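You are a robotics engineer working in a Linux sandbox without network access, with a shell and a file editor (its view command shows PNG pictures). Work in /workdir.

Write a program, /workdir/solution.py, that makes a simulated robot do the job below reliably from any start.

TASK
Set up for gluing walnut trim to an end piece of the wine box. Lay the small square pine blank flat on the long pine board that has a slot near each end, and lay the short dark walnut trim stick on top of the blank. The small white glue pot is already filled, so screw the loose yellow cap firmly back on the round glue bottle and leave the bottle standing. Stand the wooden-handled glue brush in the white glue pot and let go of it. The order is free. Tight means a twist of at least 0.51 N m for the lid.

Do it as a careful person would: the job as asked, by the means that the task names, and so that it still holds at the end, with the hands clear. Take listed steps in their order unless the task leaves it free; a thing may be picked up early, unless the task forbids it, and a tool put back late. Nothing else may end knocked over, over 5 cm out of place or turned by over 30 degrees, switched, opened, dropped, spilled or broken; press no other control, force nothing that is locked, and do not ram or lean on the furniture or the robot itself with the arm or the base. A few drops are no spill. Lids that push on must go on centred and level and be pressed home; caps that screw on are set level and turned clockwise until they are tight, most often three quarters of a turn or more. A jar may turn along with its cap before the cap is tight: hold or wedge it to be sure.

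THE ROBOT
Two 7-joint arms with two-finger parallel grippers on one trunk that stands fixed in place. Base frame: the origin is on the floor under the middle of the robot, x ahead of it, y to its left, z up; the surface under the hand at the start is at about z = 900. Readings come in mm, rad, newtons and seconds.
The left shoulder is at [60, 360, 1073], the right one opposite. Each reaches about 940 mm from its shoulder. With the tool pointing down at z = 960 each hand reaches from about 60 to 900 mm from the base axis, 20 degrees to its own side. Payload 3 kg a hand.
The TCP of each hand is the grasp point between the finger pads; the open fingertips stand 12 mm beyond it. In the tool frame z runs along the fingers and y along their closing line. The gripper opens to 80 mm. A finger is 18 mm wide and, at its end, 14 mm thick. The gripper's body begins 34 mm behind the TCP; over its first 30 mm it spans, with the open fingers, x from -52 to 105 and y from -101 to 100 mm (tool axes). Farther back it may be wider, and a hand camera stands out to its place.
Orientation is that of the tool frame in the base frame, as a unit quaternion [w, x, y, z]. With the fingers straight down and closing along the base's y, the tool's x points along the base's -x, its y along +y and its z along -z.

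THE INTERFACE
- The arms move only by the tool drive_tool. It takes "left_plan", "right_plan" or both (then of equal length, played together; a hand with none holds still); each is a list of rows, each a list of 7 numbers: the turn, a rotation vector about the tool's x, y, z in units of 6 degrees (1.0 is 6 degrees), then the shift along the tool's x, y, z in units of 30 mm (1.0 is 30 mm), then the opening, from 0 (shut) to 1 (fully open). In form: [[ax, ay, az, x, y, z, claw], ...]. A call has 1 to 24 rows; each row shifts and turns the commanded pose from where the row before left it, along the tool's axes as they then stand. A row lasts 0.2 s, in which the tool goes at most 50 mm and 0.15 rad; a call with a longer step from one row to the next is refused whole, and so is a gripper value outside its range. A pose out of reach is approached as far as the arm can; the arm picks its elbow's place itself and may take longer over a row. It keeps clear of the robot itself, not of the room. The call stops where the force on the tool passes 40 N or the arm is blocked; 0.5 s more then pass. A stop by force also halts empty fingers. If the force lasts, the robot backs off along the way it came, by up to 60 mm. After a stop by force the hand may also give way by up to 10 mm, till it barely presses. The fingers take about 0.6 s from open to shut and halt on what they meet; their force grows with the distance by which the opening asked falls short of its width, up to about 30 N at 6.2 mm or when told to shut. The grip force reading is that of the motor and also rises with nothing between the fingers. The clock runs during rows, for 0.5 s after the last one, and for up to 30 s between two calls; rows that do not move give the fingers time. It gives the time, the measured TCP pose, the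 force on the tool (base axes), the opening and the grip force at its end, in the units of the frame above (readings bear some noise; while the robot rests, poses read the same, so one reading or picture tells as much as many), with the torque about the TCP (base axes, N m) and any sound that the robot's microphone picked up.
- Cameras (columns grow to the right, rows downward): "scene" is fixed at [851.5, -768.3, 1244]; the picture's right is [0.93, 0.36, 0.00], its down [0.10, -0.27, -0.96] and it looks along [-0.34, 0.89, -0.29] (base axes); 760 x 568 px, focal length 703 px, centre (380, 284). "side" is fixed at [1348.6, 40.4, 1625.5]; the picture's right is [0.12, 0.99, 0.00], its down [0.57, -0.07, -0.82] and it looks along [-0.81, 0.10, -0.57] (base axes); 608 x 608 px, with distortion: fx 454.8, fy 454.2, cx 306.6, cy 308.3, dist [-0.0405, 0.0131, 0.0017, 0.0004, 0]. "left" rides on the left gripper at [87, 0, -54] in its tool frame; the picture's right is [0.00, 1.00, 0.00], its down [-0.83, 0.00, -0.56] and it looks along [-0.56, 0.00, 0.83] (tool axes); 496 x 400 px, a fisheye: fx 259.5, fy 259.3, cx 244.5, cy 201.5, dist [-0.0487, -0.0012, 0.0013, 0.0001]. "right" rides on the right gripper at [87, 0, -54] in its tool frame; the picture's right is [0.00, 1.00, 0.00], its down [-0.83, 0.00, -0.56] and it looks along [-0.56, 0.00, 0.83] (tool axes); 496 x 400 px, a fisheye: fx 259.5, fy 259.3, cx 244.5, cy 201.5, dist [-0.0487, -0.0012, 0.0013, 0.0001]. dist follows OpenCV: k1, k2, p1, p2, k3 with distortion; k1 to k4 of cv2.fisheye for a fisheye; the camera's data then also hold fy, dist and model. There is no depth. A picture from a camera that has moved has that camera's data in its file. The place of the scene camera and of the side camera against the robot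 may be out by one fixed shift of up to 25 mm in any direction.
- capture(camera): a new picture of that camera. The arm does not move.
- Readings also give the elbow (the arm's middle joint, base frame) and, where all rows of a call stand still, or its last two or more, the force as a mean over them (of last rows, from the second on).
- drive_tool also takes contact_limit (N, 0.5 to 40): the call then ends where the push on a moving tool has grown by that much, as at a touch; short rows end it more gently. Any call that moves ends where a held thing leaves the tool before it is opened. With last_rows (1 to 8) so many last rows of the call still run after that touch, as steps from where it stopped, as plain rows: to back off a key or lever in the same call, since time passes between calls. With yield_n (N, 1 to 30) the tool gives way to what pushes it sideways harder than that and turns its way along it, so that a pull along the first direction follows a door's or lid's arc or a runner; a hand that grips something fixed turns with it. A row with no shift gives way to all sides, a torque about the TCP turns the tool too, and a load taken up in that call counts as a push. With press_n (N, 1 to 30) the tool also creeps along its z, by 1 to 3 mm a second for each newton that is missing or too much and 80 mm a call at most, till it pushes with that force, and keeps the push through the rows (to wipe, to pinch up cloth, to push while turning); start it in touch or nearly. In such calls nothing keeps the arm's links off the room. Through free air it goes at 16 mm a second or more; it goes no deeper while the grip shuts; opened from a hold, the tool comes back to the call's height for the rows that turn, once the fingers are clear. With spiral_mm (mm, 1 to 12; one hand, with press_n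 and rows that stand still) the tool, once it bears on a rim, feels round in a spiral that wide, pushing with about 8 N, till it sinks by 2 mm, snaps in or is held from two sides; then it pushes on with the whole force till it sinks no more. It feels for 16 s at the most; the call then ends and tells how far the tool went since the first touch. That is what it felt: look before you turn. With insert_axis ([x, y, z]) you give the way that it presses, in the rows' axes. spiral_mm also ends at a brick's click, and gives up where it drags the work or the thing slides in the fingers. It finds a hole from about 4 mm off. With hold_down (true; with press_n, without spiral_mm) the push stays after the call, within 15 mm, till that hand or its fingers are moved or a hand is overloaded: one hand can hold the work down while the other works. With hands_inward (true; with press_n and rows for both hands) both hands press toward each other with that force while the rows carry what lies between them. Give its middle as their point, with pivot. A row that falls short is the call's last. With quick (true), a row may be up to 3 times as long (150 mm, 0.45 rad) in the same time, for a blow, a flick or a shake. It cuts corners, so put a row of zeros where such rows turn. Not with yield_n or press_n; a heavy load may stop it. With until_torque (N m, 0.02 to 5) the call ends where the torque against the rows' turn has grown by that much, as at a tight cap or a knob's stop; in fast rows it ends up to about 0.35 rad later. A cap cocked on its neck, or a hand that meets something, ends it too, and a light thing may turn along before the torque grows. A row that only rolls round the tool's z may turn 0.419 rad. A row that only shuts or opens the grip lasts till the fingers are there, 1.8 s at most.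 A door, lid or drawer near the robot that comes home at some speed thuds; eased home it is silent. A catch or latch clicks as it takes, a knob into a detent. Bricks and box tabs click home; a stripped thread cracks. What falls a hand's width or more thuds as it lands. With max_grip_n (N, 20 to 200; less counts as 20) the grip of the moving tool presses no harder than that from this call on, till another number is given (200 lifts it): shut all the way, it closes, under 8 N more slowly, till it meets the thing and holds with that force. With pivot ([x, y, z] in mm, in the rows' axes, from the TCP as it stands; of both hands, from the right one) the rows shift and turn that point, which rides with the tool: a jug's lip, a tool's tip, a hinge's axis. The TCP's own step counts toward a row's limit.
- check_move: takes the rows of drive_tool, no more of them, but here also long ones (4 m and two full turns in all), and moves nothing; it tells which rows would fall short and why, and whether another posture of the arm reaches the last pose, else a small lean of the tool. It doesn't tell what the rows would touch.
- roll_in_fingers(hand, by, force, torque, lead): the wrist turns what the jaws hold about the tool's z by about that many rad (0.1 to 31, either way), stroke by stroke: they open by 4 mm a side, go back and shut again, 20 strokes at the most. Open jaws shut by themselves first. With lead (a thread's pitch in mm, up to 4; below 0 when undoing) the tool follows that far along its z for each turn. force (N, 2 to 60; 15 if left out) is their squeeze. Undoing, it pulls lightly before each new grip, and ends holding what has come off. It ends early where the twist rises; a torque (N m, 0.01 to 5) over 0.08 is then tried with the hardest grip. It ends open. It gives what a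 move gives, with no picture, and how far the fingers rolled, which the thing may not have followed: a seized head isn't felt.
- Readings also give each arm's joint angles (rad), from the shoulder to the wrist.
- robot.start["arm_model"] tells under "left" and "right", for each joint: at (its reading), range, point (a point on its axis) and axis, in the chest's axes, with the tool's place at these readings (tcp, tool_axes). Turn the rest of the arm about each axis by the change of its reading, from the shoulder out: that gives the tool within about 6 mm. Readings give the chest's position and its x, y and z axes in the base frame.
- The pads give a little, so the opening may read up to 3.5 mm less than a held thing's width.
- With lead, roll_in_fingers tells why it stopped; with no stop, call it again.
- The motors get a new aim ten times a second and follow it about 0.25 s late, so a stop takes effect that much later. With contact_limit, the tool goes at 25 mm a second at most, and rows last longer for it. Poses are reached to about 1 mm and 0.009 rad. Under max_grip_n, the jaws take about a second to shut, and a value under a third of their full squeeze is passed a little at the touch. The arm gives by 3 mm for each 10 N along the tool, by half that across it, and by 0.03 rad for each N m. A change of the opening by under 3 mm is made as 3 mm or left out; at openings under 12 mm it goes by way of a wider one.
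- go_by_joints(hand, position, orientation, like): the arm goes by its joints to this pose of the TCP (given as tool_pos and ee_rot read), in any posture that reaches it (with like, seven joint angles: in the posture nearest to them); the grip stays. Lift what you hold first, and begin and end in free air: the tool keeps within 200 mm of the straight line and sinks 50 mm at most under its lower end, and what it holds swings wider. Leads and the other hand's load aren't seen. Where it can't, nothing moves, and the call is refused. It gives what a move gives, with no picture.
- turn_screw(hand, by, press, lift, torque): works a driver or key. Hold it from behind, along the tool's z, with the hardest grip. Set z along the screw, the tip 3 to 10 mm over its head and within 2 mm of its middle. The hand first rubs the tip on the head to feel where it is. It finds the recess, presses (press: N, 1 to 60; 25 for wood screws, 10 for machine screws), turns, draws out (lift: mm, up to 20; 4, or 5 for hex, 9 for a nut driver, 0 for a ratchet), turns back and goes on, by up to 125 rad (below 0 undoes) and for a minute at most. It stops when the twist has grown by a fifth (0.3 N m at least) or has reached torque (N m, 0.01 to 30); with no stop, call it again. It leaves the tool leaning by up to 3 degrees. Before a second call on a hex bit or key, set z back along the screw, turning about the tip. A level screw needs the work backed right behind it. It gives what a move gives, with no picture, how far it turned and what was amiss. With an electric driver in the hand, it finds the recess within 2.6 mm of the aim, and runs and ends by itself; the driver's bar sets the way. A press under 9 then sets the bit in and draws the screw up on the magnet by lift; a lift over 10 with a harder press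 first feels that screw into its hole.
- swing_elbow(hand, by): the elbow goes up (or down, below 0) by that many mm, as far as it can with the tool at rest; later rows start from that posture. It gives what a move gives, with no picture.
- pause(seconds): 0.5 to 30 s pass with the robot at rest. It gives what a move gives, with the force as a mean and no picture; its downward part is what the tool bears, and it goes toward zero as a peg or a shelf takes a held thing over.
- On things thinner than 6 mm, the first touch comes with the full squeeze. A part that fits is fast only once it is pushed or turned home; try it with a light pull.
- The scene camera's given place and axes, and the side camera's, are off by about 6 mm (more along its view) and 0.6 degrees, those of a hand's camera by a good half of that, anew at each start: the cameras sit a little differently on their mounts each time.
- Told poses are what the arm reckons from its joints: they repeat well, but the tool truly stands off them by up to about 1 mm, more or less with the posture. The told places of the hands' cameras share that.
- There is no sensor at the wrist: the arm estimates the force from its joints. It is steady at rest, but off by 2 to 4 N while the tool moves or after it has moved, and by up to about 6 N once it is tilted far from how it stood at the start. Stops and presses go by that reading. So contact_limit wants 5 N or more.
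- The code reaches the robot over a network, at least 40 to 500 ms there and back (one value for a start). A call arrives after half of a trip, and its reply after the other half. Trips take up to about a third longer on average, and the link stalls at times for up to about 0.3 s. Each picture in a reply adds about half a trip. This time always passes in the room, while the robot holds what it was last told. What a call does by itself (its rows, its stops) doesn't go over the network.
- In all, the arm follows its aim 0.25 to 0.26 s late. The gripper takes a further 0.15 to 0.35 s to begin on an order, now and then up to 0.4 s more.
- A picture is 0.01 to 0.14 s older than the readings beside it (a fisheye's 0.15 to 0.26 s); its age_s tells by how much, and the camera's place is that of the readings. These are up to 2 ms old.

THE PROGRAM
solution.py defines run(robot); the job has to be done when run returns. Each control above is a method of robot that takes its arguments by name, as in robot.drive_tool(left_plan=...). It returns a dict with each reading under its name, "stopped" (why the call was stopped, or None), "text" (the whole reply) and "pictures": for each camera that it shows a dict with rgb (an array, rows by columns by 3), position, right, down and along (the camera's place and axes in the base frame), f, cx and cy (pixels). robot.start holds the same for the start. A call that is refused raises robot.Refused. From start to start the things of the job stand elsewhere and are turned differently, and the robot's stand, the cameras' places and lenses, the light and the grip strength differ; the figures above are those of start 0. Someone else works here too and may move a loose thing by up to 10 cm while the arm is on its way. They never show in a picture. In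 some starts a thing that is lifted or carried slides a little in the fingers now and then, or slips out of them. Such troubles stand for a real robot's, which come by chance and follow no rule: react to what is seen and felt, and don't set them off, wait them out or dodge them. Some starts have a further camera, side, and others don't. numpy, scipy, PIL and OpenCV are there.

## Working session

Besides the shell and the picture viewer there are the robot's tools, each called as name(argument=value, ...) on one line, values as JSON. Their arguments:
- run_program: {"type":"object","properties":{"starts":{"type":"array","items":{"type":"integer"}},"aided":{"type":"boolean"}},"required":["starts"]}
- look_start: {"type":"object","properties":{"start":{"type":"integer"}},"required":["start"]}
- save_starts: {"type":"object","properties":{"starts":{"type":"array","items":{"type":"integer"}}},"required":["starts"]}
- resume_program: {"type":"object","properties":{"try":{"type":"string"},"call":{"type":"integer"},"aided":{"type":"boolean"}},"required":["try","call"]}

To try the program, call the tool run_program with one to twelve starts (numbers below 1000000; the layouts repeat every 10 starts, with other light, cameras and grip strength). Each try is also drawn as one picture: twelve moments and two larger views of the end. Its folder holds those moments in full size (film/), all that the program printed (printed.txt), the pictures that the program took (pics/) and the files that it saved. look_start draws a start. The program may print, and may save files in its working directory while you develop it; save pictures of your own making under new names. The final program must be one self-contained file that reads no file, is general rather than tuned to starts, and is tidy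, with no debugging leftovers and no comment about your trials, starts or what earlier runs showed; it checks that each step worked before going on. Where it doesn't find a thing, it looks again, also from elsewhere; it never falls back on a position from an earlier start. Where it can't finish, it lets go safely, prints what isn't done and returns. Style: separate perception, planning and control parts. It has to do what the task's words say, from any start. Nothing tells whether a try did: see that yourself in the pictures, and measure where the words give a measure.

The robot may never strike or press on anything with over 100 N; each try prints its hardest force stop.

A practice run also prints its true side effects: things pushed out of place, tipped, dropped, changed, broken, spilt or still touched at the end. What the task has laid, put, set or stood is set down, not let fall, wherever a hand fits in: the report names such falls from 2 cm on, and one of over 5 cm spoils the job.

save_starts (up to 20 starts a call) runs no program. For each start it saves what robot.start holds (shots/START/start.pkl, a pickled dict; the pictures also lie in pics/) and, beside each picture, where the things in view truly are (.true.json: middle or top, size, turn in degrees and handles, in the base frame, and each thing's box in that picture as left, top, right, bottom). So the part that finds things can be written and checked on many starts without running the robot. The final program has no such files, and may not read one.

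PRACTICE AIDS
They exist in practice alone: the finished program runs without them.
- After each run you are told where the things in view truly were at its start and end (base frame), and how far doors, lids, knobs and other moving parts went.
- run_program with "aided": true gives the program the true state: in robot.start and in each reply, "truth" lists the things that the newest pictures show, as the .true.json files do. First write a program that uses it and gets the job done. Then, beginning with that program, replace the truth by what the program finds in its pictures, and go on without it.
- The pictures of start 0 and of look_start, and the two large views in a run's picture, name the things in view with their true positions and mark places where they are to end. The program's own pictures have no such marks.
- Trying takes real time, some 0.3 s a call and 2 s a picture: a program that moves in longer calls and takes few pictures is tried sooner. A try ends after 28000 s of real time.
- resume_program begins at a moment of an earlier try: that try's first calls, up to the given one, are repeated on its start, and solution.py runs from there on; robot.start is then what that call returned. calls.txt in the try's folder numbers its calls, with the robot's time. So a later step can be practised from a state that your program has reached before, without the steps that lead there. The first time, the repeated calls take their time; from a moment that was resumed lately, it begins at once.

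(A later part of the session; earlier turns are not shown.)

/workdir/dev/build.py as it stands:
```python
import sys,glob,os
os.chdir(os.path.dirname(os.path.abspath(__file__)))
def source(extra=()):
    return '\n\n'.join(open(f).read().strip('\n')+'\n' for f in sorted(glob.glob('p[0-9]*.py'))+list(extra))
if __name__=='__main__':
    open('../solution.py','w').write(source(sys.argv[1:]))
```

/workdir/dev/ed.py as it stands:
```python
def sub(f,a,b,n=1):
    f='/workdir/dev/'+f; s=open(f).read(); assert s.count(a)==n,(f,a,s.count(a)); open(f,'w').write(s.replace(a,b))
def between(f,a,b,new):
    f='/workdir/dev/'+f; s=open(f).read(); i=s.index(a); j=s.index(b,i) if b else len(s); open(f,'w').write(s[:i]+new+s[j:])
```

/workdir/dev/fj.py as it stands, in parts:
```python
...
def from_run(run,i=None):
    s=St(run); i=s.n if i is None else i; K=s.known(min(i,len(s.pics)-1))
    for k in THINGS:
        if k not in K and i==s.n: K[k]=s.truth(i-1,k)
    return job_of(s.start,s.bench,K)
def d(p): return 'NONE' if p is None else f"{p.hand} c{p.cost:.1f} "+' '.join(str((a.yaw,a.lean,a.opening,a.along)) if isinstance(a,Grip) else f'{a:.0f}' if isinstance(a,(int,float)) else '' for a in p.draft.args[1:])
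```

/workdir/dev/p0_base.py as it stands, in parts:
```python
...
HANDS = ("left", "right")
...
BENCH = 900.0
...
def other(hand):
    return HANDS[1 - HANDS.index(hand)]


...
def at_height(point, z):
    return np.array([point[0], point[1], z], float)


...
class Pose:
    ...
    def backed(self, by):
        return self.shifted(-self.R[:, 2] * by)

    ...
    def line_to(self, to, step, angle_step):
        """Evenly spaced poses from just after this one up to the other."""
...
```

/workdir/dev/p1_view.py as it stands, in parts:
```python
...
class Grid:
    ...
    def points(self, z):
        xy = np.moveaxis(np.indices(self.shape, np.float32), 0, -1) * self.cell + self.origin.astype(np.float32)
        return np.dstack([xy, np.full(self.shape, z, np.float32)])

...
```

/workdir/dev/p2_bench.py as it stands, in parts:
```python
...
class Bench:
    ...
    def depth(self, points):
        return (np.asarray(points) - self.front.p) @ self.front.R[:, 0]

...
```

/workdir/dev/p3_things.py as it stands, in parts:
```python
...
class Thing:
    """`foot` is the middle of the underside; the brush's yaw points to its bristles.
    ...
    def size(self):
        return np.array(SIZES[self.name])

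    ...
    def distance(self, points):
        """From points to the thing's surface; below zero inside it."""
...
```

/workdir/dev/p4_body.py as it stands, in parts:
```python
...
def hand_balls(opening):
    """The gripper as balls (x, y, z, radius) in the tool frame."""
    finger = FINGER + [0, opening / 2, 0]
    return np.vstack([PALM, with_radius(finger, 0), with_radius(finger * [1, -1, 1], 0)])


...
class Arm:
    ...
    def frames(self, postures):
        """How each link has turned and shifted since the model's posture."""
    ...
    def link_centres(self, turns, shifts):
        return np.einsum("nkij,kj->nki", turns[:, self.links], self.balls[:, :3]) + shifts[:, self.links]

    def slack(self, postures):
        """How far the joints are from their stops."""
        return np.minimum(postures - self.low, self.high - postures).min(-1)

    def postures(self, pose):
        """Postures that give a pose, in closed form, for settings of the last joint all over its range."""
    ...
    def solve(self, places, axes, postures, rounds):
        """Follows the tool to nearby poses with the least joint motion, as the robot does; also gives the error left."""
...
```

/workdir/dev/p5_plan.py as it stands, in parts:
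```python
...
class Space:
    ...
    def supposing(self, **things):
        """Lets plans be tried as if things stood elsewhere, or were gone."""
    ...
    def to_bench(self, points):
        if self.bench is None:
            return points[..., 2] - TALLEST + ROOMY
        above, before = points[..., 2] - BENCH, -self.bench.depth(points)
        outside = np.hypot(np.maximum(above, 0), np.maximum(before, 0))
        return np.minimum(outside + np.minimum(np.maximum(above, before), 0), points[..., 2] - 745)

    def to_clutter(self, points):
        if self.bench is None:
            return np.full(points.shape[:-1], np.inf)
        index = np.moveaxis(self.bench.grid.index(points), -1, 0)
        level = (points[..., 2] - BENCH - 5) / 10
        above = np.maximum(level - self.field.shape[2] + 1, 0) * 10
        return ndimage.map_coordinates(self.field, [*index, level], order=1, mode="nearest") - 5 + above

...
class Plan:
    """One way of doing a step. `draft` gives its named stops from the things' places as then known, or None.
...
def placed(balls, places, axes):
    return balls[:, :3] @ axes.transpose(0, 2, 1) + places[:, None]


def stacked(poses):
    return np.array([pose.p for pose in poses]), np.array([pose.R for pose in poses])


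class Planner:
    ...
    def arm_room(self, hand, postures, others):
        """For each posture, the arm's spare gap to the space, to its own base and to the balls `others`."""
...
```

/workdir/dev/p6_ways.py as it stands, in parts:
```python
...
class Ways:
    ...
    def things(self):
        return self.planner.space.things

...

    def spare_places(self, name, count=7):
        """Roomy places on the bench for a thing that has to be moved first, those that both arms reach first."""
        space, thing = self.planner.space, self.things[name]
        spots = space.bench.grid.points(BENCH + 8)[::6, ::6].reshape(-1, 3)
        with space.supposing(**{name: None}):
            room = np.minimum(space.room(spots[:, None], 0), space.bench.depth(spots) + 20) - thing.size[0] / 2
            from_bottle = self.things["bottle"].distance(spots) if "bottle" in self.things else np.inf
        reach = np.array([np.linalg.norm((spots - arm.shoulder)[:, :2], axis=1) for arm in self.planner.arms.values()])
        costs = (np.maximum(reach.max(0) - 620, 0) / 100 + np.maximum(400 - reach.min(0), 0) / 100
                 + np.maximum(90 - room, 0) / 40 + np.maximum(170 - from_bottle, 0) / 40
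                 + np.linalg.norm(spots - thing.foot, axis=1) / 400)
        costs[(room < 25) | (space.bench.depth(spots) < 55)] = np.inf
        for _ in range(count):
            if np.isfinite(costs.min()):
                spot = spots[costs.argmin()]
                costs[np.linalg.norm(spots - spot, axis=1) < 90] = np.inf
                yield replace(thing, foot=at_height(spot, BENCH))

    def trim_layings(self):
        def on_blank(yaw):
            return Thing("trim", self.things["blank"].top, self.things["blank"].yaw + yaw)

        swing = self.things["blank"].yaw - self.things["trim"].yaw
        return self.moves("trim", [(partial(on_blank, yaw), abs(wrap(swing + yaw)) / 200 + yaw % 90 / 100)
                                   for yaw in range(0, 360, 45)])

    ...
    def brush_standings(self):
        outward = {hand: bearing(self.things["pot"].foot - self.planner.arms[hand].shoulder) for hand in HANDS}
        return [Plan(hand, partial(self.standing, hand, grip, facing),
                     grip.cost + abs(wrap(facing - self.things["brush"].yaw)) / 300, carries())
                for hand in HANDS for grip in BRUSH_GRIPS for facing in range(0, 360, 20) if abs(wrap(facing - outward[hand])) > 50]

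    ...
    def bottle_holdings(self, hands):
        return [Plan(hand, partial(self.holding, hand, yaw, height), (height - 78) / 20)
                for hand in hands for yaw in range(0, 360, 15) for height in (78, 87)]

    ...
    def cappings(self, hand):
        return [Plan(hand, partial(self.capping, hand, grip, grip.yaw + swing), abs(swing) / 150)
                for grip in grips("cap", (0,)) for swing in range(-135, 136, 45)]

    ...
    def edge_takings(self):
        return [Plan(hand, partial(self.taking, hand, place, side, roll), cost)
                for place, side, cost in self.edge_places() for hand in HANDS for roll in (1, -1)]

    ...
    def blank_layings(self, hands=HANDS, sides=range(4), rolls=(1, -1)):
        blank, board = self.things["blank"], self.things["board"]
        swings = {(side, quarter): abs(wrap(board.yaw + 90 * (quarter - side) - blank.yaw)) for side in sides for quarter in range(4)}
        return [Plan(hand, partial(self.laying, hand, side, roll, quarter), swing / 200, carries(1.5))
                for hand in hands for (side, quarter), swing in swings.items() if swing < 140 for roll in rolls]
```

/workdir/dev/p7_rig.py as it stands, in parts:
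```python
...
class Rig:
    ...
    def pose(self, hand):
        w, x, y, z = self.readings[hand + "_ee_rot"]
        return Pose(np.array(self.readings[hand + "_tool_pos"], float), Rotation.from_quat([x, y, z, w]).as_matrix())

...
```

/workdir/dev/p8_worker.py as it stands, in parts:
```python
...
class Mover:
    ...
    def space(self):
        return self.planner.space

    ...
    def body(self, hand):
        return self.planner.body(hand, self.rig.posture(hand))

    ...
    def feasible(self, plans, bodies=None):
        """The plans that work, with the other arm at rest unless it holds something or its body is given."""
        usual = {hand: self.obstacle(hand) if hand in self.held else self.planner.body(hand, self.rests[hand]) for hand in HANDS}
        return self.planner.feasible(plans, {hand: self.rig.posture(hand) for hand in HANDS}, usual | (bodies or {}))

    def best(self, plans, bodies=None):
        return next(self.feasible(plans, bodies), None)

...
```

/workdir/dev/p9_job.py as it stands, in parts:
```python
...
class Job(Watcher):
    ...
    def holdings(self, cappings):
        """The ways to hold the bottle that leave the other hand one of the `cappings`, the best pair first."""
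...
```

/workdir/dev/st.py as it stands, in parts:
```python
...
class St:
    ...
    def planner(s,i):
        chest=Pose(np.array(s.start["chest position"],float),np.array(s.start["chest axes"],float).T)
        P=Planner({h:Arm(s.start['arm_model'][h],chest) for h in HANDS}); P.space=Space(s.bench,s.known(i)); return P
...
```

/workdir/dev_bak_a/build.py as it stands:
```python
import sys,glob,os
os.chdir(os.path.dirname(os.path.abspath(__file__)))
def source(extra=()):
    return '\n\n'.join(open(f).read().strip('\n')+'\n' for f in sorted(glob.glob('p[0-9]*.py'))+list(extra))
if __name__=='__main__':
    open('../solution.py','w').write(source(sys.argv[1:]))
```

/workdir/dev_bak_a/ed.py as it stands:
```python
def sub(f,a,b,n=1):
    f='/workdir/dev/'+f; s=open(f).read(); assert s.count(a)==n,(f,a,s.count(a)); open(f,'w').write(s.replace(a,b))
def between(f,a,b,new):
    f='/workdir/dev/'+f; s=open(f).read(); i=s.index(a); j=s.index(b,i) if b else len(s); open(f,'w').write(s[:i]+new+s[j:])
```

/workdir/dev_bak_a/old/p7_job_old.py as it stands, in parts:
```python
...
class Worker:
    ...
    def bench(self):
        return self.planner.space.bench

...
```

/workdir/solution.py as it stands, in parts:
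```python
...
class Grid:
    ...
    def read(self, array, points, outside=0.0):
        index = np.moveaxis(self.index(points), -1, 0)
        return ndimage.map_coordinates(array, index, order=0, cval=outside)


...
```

View /tmp/a.png

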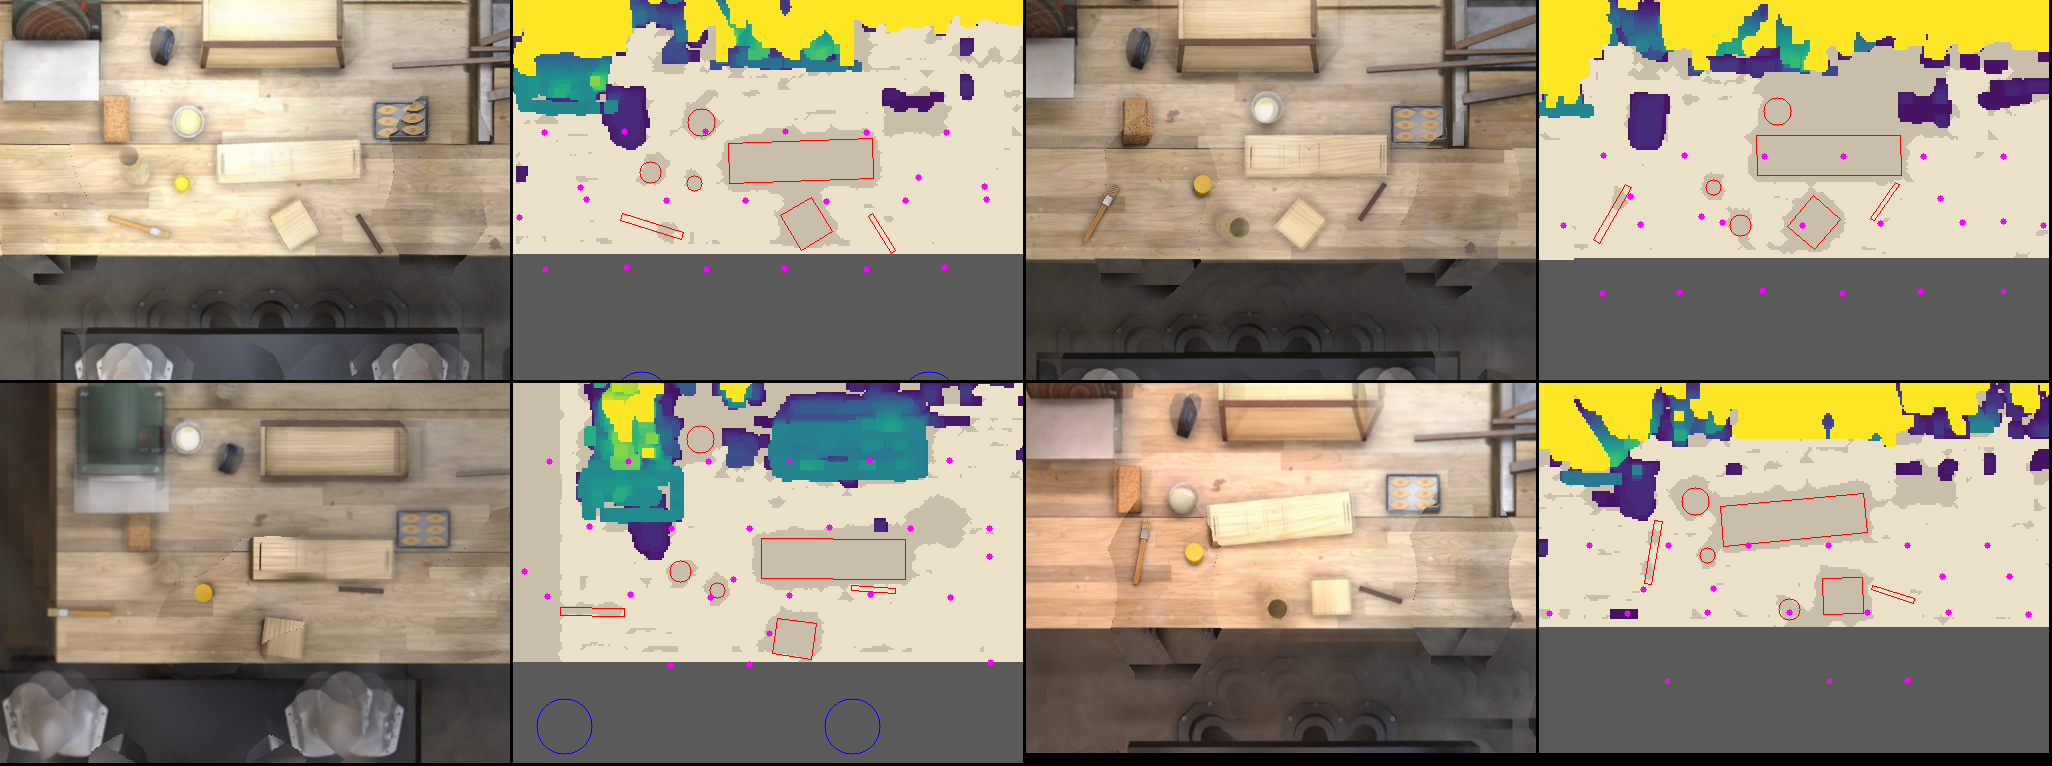

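```bash
cd /workdir/dev; export OMP_NUM_THREADS=1; cat > why.py <<'E'
from fj import *
from collections import Counter
def blame(P,pts,rad,touch=()):
    g={'clutter':(P.space.to_clutter(pts)-rad).min(),'bench':(P.space.to_bench(pts)-rad).min()}
    g|={n:(t.distance(pts)-rad).min() for n,t in P.space.things.items() if n not in touch}
    return g
def why(J,plans,bodies=None,limit=500,detours=False,each=False):
    P=J.planner; C=Counter(); rng=np.random.default_rng(0); plans=list(plans)
    bodies={h:P.body(h,J.rests[h]) for h in HANDS}|(bodies or {})
    if detours: plans+=[Plan(p.hand,partial(p.draft,*a)) for p in plans for a,_ in p.detours]
    if len(plans)>limit: plans=[plans[k] for k in rng.choice(len(plans),limit,replace=False)]
    for plan in plans:
        stops=plan.draft(); arm=P.arms[plan.hand]
        if not stops: C['nodraft']+=1; continue
        far=[n for n,s in stops.items() if np.linalg.norm(s.pose.backed(207).p-arm.shoulder)>=810]
        if far: C[plan.hand[0]+' far '+far[0]]+=1; continue
        legs=[];prev=None;bad=None
        for n,s in stops.items():
            leg=prev.line_to(s.pose,30,12) if prev else [s.pose]; prev=s.pose; legs+=[(n,x) for x in leg]
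            hb=hand_balls(s.opening); g=blame(P,placed(hb,*stacked(leg)),hb[:,3],s.touching)
            if len(s.load): g|={'L'+k:v for k,v in blame(P,placed(s.load,*stacked(leg)),0,s.touching).items() if k!='bench'}
            k=min(g,key=g.get)
            if g[k]<0: bad=f'{plan.hand[0]} {n} hits {k}'; break
        if not bad:
          q=arm.postures(legs[0][1]); oth=bodies[other(plan.hand)]
          if not len(q): bad=plan.hand[0]+' no IK first'
          else:
           for j,(n,x) in enumerate(legs):
            now,e=arm.solve(np.tile(x.p,(len(q),1)),np.tile(x.R,(len(q),1,1)),q,3)
            ok=(e<3)&(arm.slack(now)>0.15)
            if not ok.any():
                b=e.argmin(); sl=np.minimum(now[b]-arm.low,arm.high-now[b]); bad=f'{plan.hand[0]} {n} IK '+(f'q{sl.argmin()+1}' if sl.min()<0.15 else 'reach'); break
            now=now[ok]; r=P.arm_room(plan.hand,now,oth)
            if r.max()<0:
                c=arm.link_centres(*arm.frames(now[r.argmax()][None]))[0]; m=arm.links>=3; g=blame(P,c[m],arm.balls[m,3]); k=min(g,key=g.get)
                bad=f'{plan.hand[0]} {n} arm {k if g[k]<12 else "self"}'; break
            q=now[r>0]
        C[bad or plan.hand[0]+' OK']+=1
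        if each: print('     ',d(plan),bad)
    print('   ',dict(C.most_common(14)),'OK',C['l OK'],C['r OK'])
E
cat > /tmp/q.py <<'E'
import sys; sys.path.insert(0,'/workdir/dev')
from why import *
J=from_run('023_start34'); W=J.ways
print({k:(t.foot[:2].round().tolist(),round(t.yaw)) for k,t in J.things.items()})
with J.space.supposing(cap=None):
    print([d(p) for p in J.holdings(W.regrips)]); why(J,[p for p in W.bottle_holdings(['right']) if p.draft.args[2]==87],each=True)
    why(J,W.bottle_holdings(['left']))
for place in W.spare_places('cap'):
    with J.space.supposing(cap=place): print(place.foot,[d(p) for p in J.holdings(W.cappings)][:2],d(J.best(W.cappings('left'))))
E
python3 /tmp/q.py; grep -E "begin|truth cap" ../runs/023_start34/log.txt | grep -E "moving|holding|capping|cap"
```

```text
{'board': ([655.0, -40.0], 92), 'bottle': ([626.0, 336.0], 0), 'pot': ([752.0, 209.0], 0), 'cap': ([600.0, 226.0], 0), 'brush': ([492.0, 333.0], 253), 'trim': ([474.0, -242.0], 32), 'blank': ([498.0, -54.0], 121)}
['right c2.3 15 87']
      right c0.5 0 87 r grip arm bench
      right c0.5 15 87 None
      right c0.5 30 87 None
      right c0.5 45 87 r no IK first
      right c0.5 60 87 r hover IK q5
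      right c0.5 75 87 None
      right c0.5 90 87 None
      right c0.5 105 87 None
    {'r far entry': 12, 'r OK': 5, 'r far hover': 4, 'r grip arm bench': 1, 'r no IK first': 1, 'r hover IK q5': 1} OK 0 5
    {'l OK': 22, 'l far entry': 10, 'l front hits clutter': 5, 'l no IK first': 4, 'l hover IK q5': 2, 'l front arm board': 2, 'l front IK q5': 2, 'l front arm clutter': 1} OK 22 0
[495. 100. 900.] [] left c0.3 (0, 0, 60, 0) 0
[495. 190. 900.] [] left c0.3 (330, 0, 60, 0) 330
[ 555. -140.  900.] [] left c0.6 (330, 0, 60, 0) 330
[795.  10. 900.] [] NONE
[ 525. -350.  900.] [] NONE
[795. 100. 900.] [] NONE
[795. -80. 900.] [] NONE
 301.0   begin left c1.5 moving  (300, 0, 60, 0)  50 0
 326.6    truth cap [556.0, -138.0, 910.0] -50.0 0
1339.3   begin right c1.2 holding 30 78
1355.9   begin left c0.5 capping (330, 0, 60, 0) 330
1385.1    truth cap [630.0, 339.0, 1065.0] -89.0 3
1388.2    truth cap [627.0, 335.0, 1065.0] -89.0 1
```

```bash
cd /workdir/dev; export OMP_NUM_THREADS=1; python3 - <<'E'
from ed import *
between('p6_ways.py','    def spare_places(','    def trim_layings(','''    def spare_places(self, name):
        """Roomy places on the bench for a thing that has to be moved first, in turn handy for both arms and for each."""
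        space, thing = self.planner.space, self.things[name]
        spots = space.bench.grid.points(BENCH + 8)[::4, ::4][space.bench.bare[::4, ::4]]
        with space.supposing(**{name: None}):
            room = np.minimum(space.room(spots[:, None], 0), space.bench.depth(spots) + 20) - thing.size[0] / 2
            from_bottle = self.things["bottle"].distance(spots) if "bottle" in self.things else np.inf
        costs = (np.maximum(70 - room, 0) / 40 + np.maximum(170 - from_bottle, 0) / 40
                 + np.linalg.norm(spots - thing.foot, axis=1) / 400)
        costs[(room < 20) | (space.bench.depth(spots) < 55)] = np.inf
        left, right = (np.maximum(np.abs(np.linalg.norm((spots - arm.shoulder)[:, :2], axis=1) - 520) - 100, 0) / 80
                       for arm in self.planner.arms.values())
        for reach in [left + right, left, right] * 5:
            best = (costs + reach).argmin()
            if costs[best] + reach[best] < 6:
                costs[np.linalg.norm(spots - spots[best], axis=1) < 110] = np.inf
                yield replace(thing, foot=at_height(spots[best], BENCH))

''')
E
cat > /tmp/q.py <<'E'
import sys; sys.path.insert(0,'/workdir/dev')
from why import *
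J=from_run('023_start34'); W=J.ways
for place in W.spare_places('cap'):
    t=time.time()
    with J.space.supposing(cap=place): print(place.foot,[d(p) for p in J.holdings(W.cappings)][:2],d(J.best(W.cappings('left'))),round(time.time()-t))
why(J,W.brush_standings(),detours=True)
E
python3 /tmp/q.py > /tmp/f1.txt &
cat > /tmp/q2.py <<'E'
import sys; sys.path.insert(0,'/workdir/dev')
from why import *
J=from_run('023_start31'); W=J.ways
print({k:(t.foot[:2].round().tolist(),round(t.yaw)) for k,t in J.things.items()})
why(J,W.bottle_holdings(HANDS))
why(J,W.brush_standings(),detours=True)
J.things['blank']=Thing('blank',J.things['board'].top,J.things['board'].yaw); J.things.pop('cap')
why(J,W.trim_layings())
J=from_run('023_start33'); W=J.ways; J.things.pop('cap')
for p in itertools.islice(J.feasible(W.edge_takings()),12):
    h,place,side,roll=p.draft.args
    with J.space.supposing(blank=place): print(d(p),place.foot,round(place.yaw+90*side),d(J.best(W.blank_layings([h],[side],[roll]))))
print({k:(t.foot[:2].round().tolist(),round(t.yaw)) for k,t in J.things.items()})
E
python3 /tmp/q2.py; wait; cat /tmp/f1.txt
```

```text
{'board': ([480.0, -312.0], 90), 'bottle': ([449.0, 71.0], 0), 'cap': ([400.0, -21.0], 0), 'brush': ([347.0, 292.0], 89), 'trim': ([404.0, -412.0], 87), 'blank': ([281.0, -214.0], 172), 'pot': ([778.0, 21.0], -145)}
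    {'l OK': 19, 'l front hits clutter': 18, 'r OK': 13, 'r far entry': 12, 'r front hits clutter': 8, 'l hover IK q5': 4, 'r hover IK q5': 4, 'r hover arm self': 4, 'l front arm blank': 2, 'l front arm board': 2, 'l no IK first': 2, 'r front arm board': 2, 'r no IK first': 2, 'r hover IK q2': 2} OK 19 13
    {'l far near': 76, 'r far turned': 63, 'l turning hits clutter': 54, 'r far turning': 38, 'l turning hits bottle': 37, 'r turning hits bottle': 32, 'r far tipped': 30, 'r tipped hits Lclutter': 25, 'r far near': 25, 'r turning hits clutter': 21, 'l far tipped': 14, 'l tipped hits Lclutter': 13, 'l turned hits Lclutter': 10, 'r turned hits Lclutter': 8} OK 0 0
    {'r grip hits board': 160, 'l far entry': 104, 'l far hover': 53, 'r OK': 51, 'l grip hits board': 24, 'l far over': 22, 'r grip hits bench': 16, 'l far via': 16, 'l far grip': 11, 'r grip hits blank': 9, 'r over IK q7': 7, 'l grip hits bench': 7, 'l OK': 7, 'r via IK q7': 5} OK 7 51
left c0.5  0 1 [538.2 -40.6 900. ] 0 left c4.4 0 1 2 190 0
left c0.7  0 -1 [538.2 -40.6 900. ] 0 NONE
right c0.8  0 -1 [538.2 -40.6 900. ] 0 NONE
right c0.9  0 1 [538.2 -40.6 900. ] 0 NONE
left c0.9  0 1 [538.2 -80.6 900. ] 0 left c3.8 0 1 2 190 0
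left c1.2  0 -1 [538.2 -80.6 900. ] 0 NONE
left c1.3  0 1 [537.6 -52.3 900. ] -15 left c4.3 0 1 2 190 0
left c1.4  0 1 [538.2  -0.6 900. ] 0 left c5.3 0 1 2 190 0
right c1.4  0 -1 [538.2  -0.6 900. ] 0 NONE
left c1.5  0 1 [537.6 -29.  900. ] 15 left c5.0 0 1 2 190 0
right c1.6  0 1 [538.2  -0.6 900. ] 0 NONE
left c1.6  0 -1 [538.2  -0.6 900. ] 0 NONE
{'board': ([791.0, 84.0], 95), 'bottle': ([566.0, 94.0], 0), 'pot': ([835.0, 330.0], 0), 'brush': ([708.0, 435.0], 350), 'trim': ([604.0, -165.0], 72), 'blank': ([600.0, -41.0], 2)}
[485. 100. 900.] [] left c0.3 (0, 0, 60, 0) 0 4
[545. 520. 900.] ['right c2.8 15 87'] left c0.2 (60, 0, 60, 0) 60 5
[ 565. -300.  900.] [] NONE 0
[ 545. -140.  900.] [] left c0.6 (330, 0, 60, 0) 330 4
[665. 540. 900.] ['right c2.8 15 87'] left c0.7 (0, 0, 60, 0) 0 5
[ 685. -320.  900.] [] NONE 0
[545. 200. 900.] [] left c0.3 (30, 0, 60, 0) 30 4
[505. 640. 900.] ['right c2.3 15 87'] left c0.2 (60, 0, 60, 0) 60 6
[ 505. -400.  900.] [] NONE 0
[665. 200. 900.] [] left c1.0 (330, 0, 60, 0) 330 4
[585. 720. 900.] ['right c2.4 15 87'] left c0.3 (330, 0, 60, 0) 330 5
[ 625. -420.  900.] [] NONE 0
[785.  80. 900.] [] NONE 1
[705. 660. 900.] ['right c5.1 15 87', 'right c5.2 30 87'] left c3.1 (0, 0, 60, 0) 0 6
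[ 565. -520.  900.] [] NONE 0
    {'r far entry': 199, 'l hover hits bottle': 100, 'r far hover': 73, 'l far near': 46, 'l above hits bottle': 34, 'l turning hits bottle': 30, 'l grip hits bottle': 8, 'l far tipped': 5, 'l OK': 2, 'l turned hits Lbottle': 1, 'l set hits bottle': 1, 'l near hits bottle': 1} OK 2 0
```

```bash
cd /workdir/dev; python3 build.py dbg.py; python3 -c "
import ast;ast.parse(open('../solution.py').read())"; python3 -m pyflakes ../solution.py 2>&1 | head
```

```text
python3.13: No module named pyflakes
```

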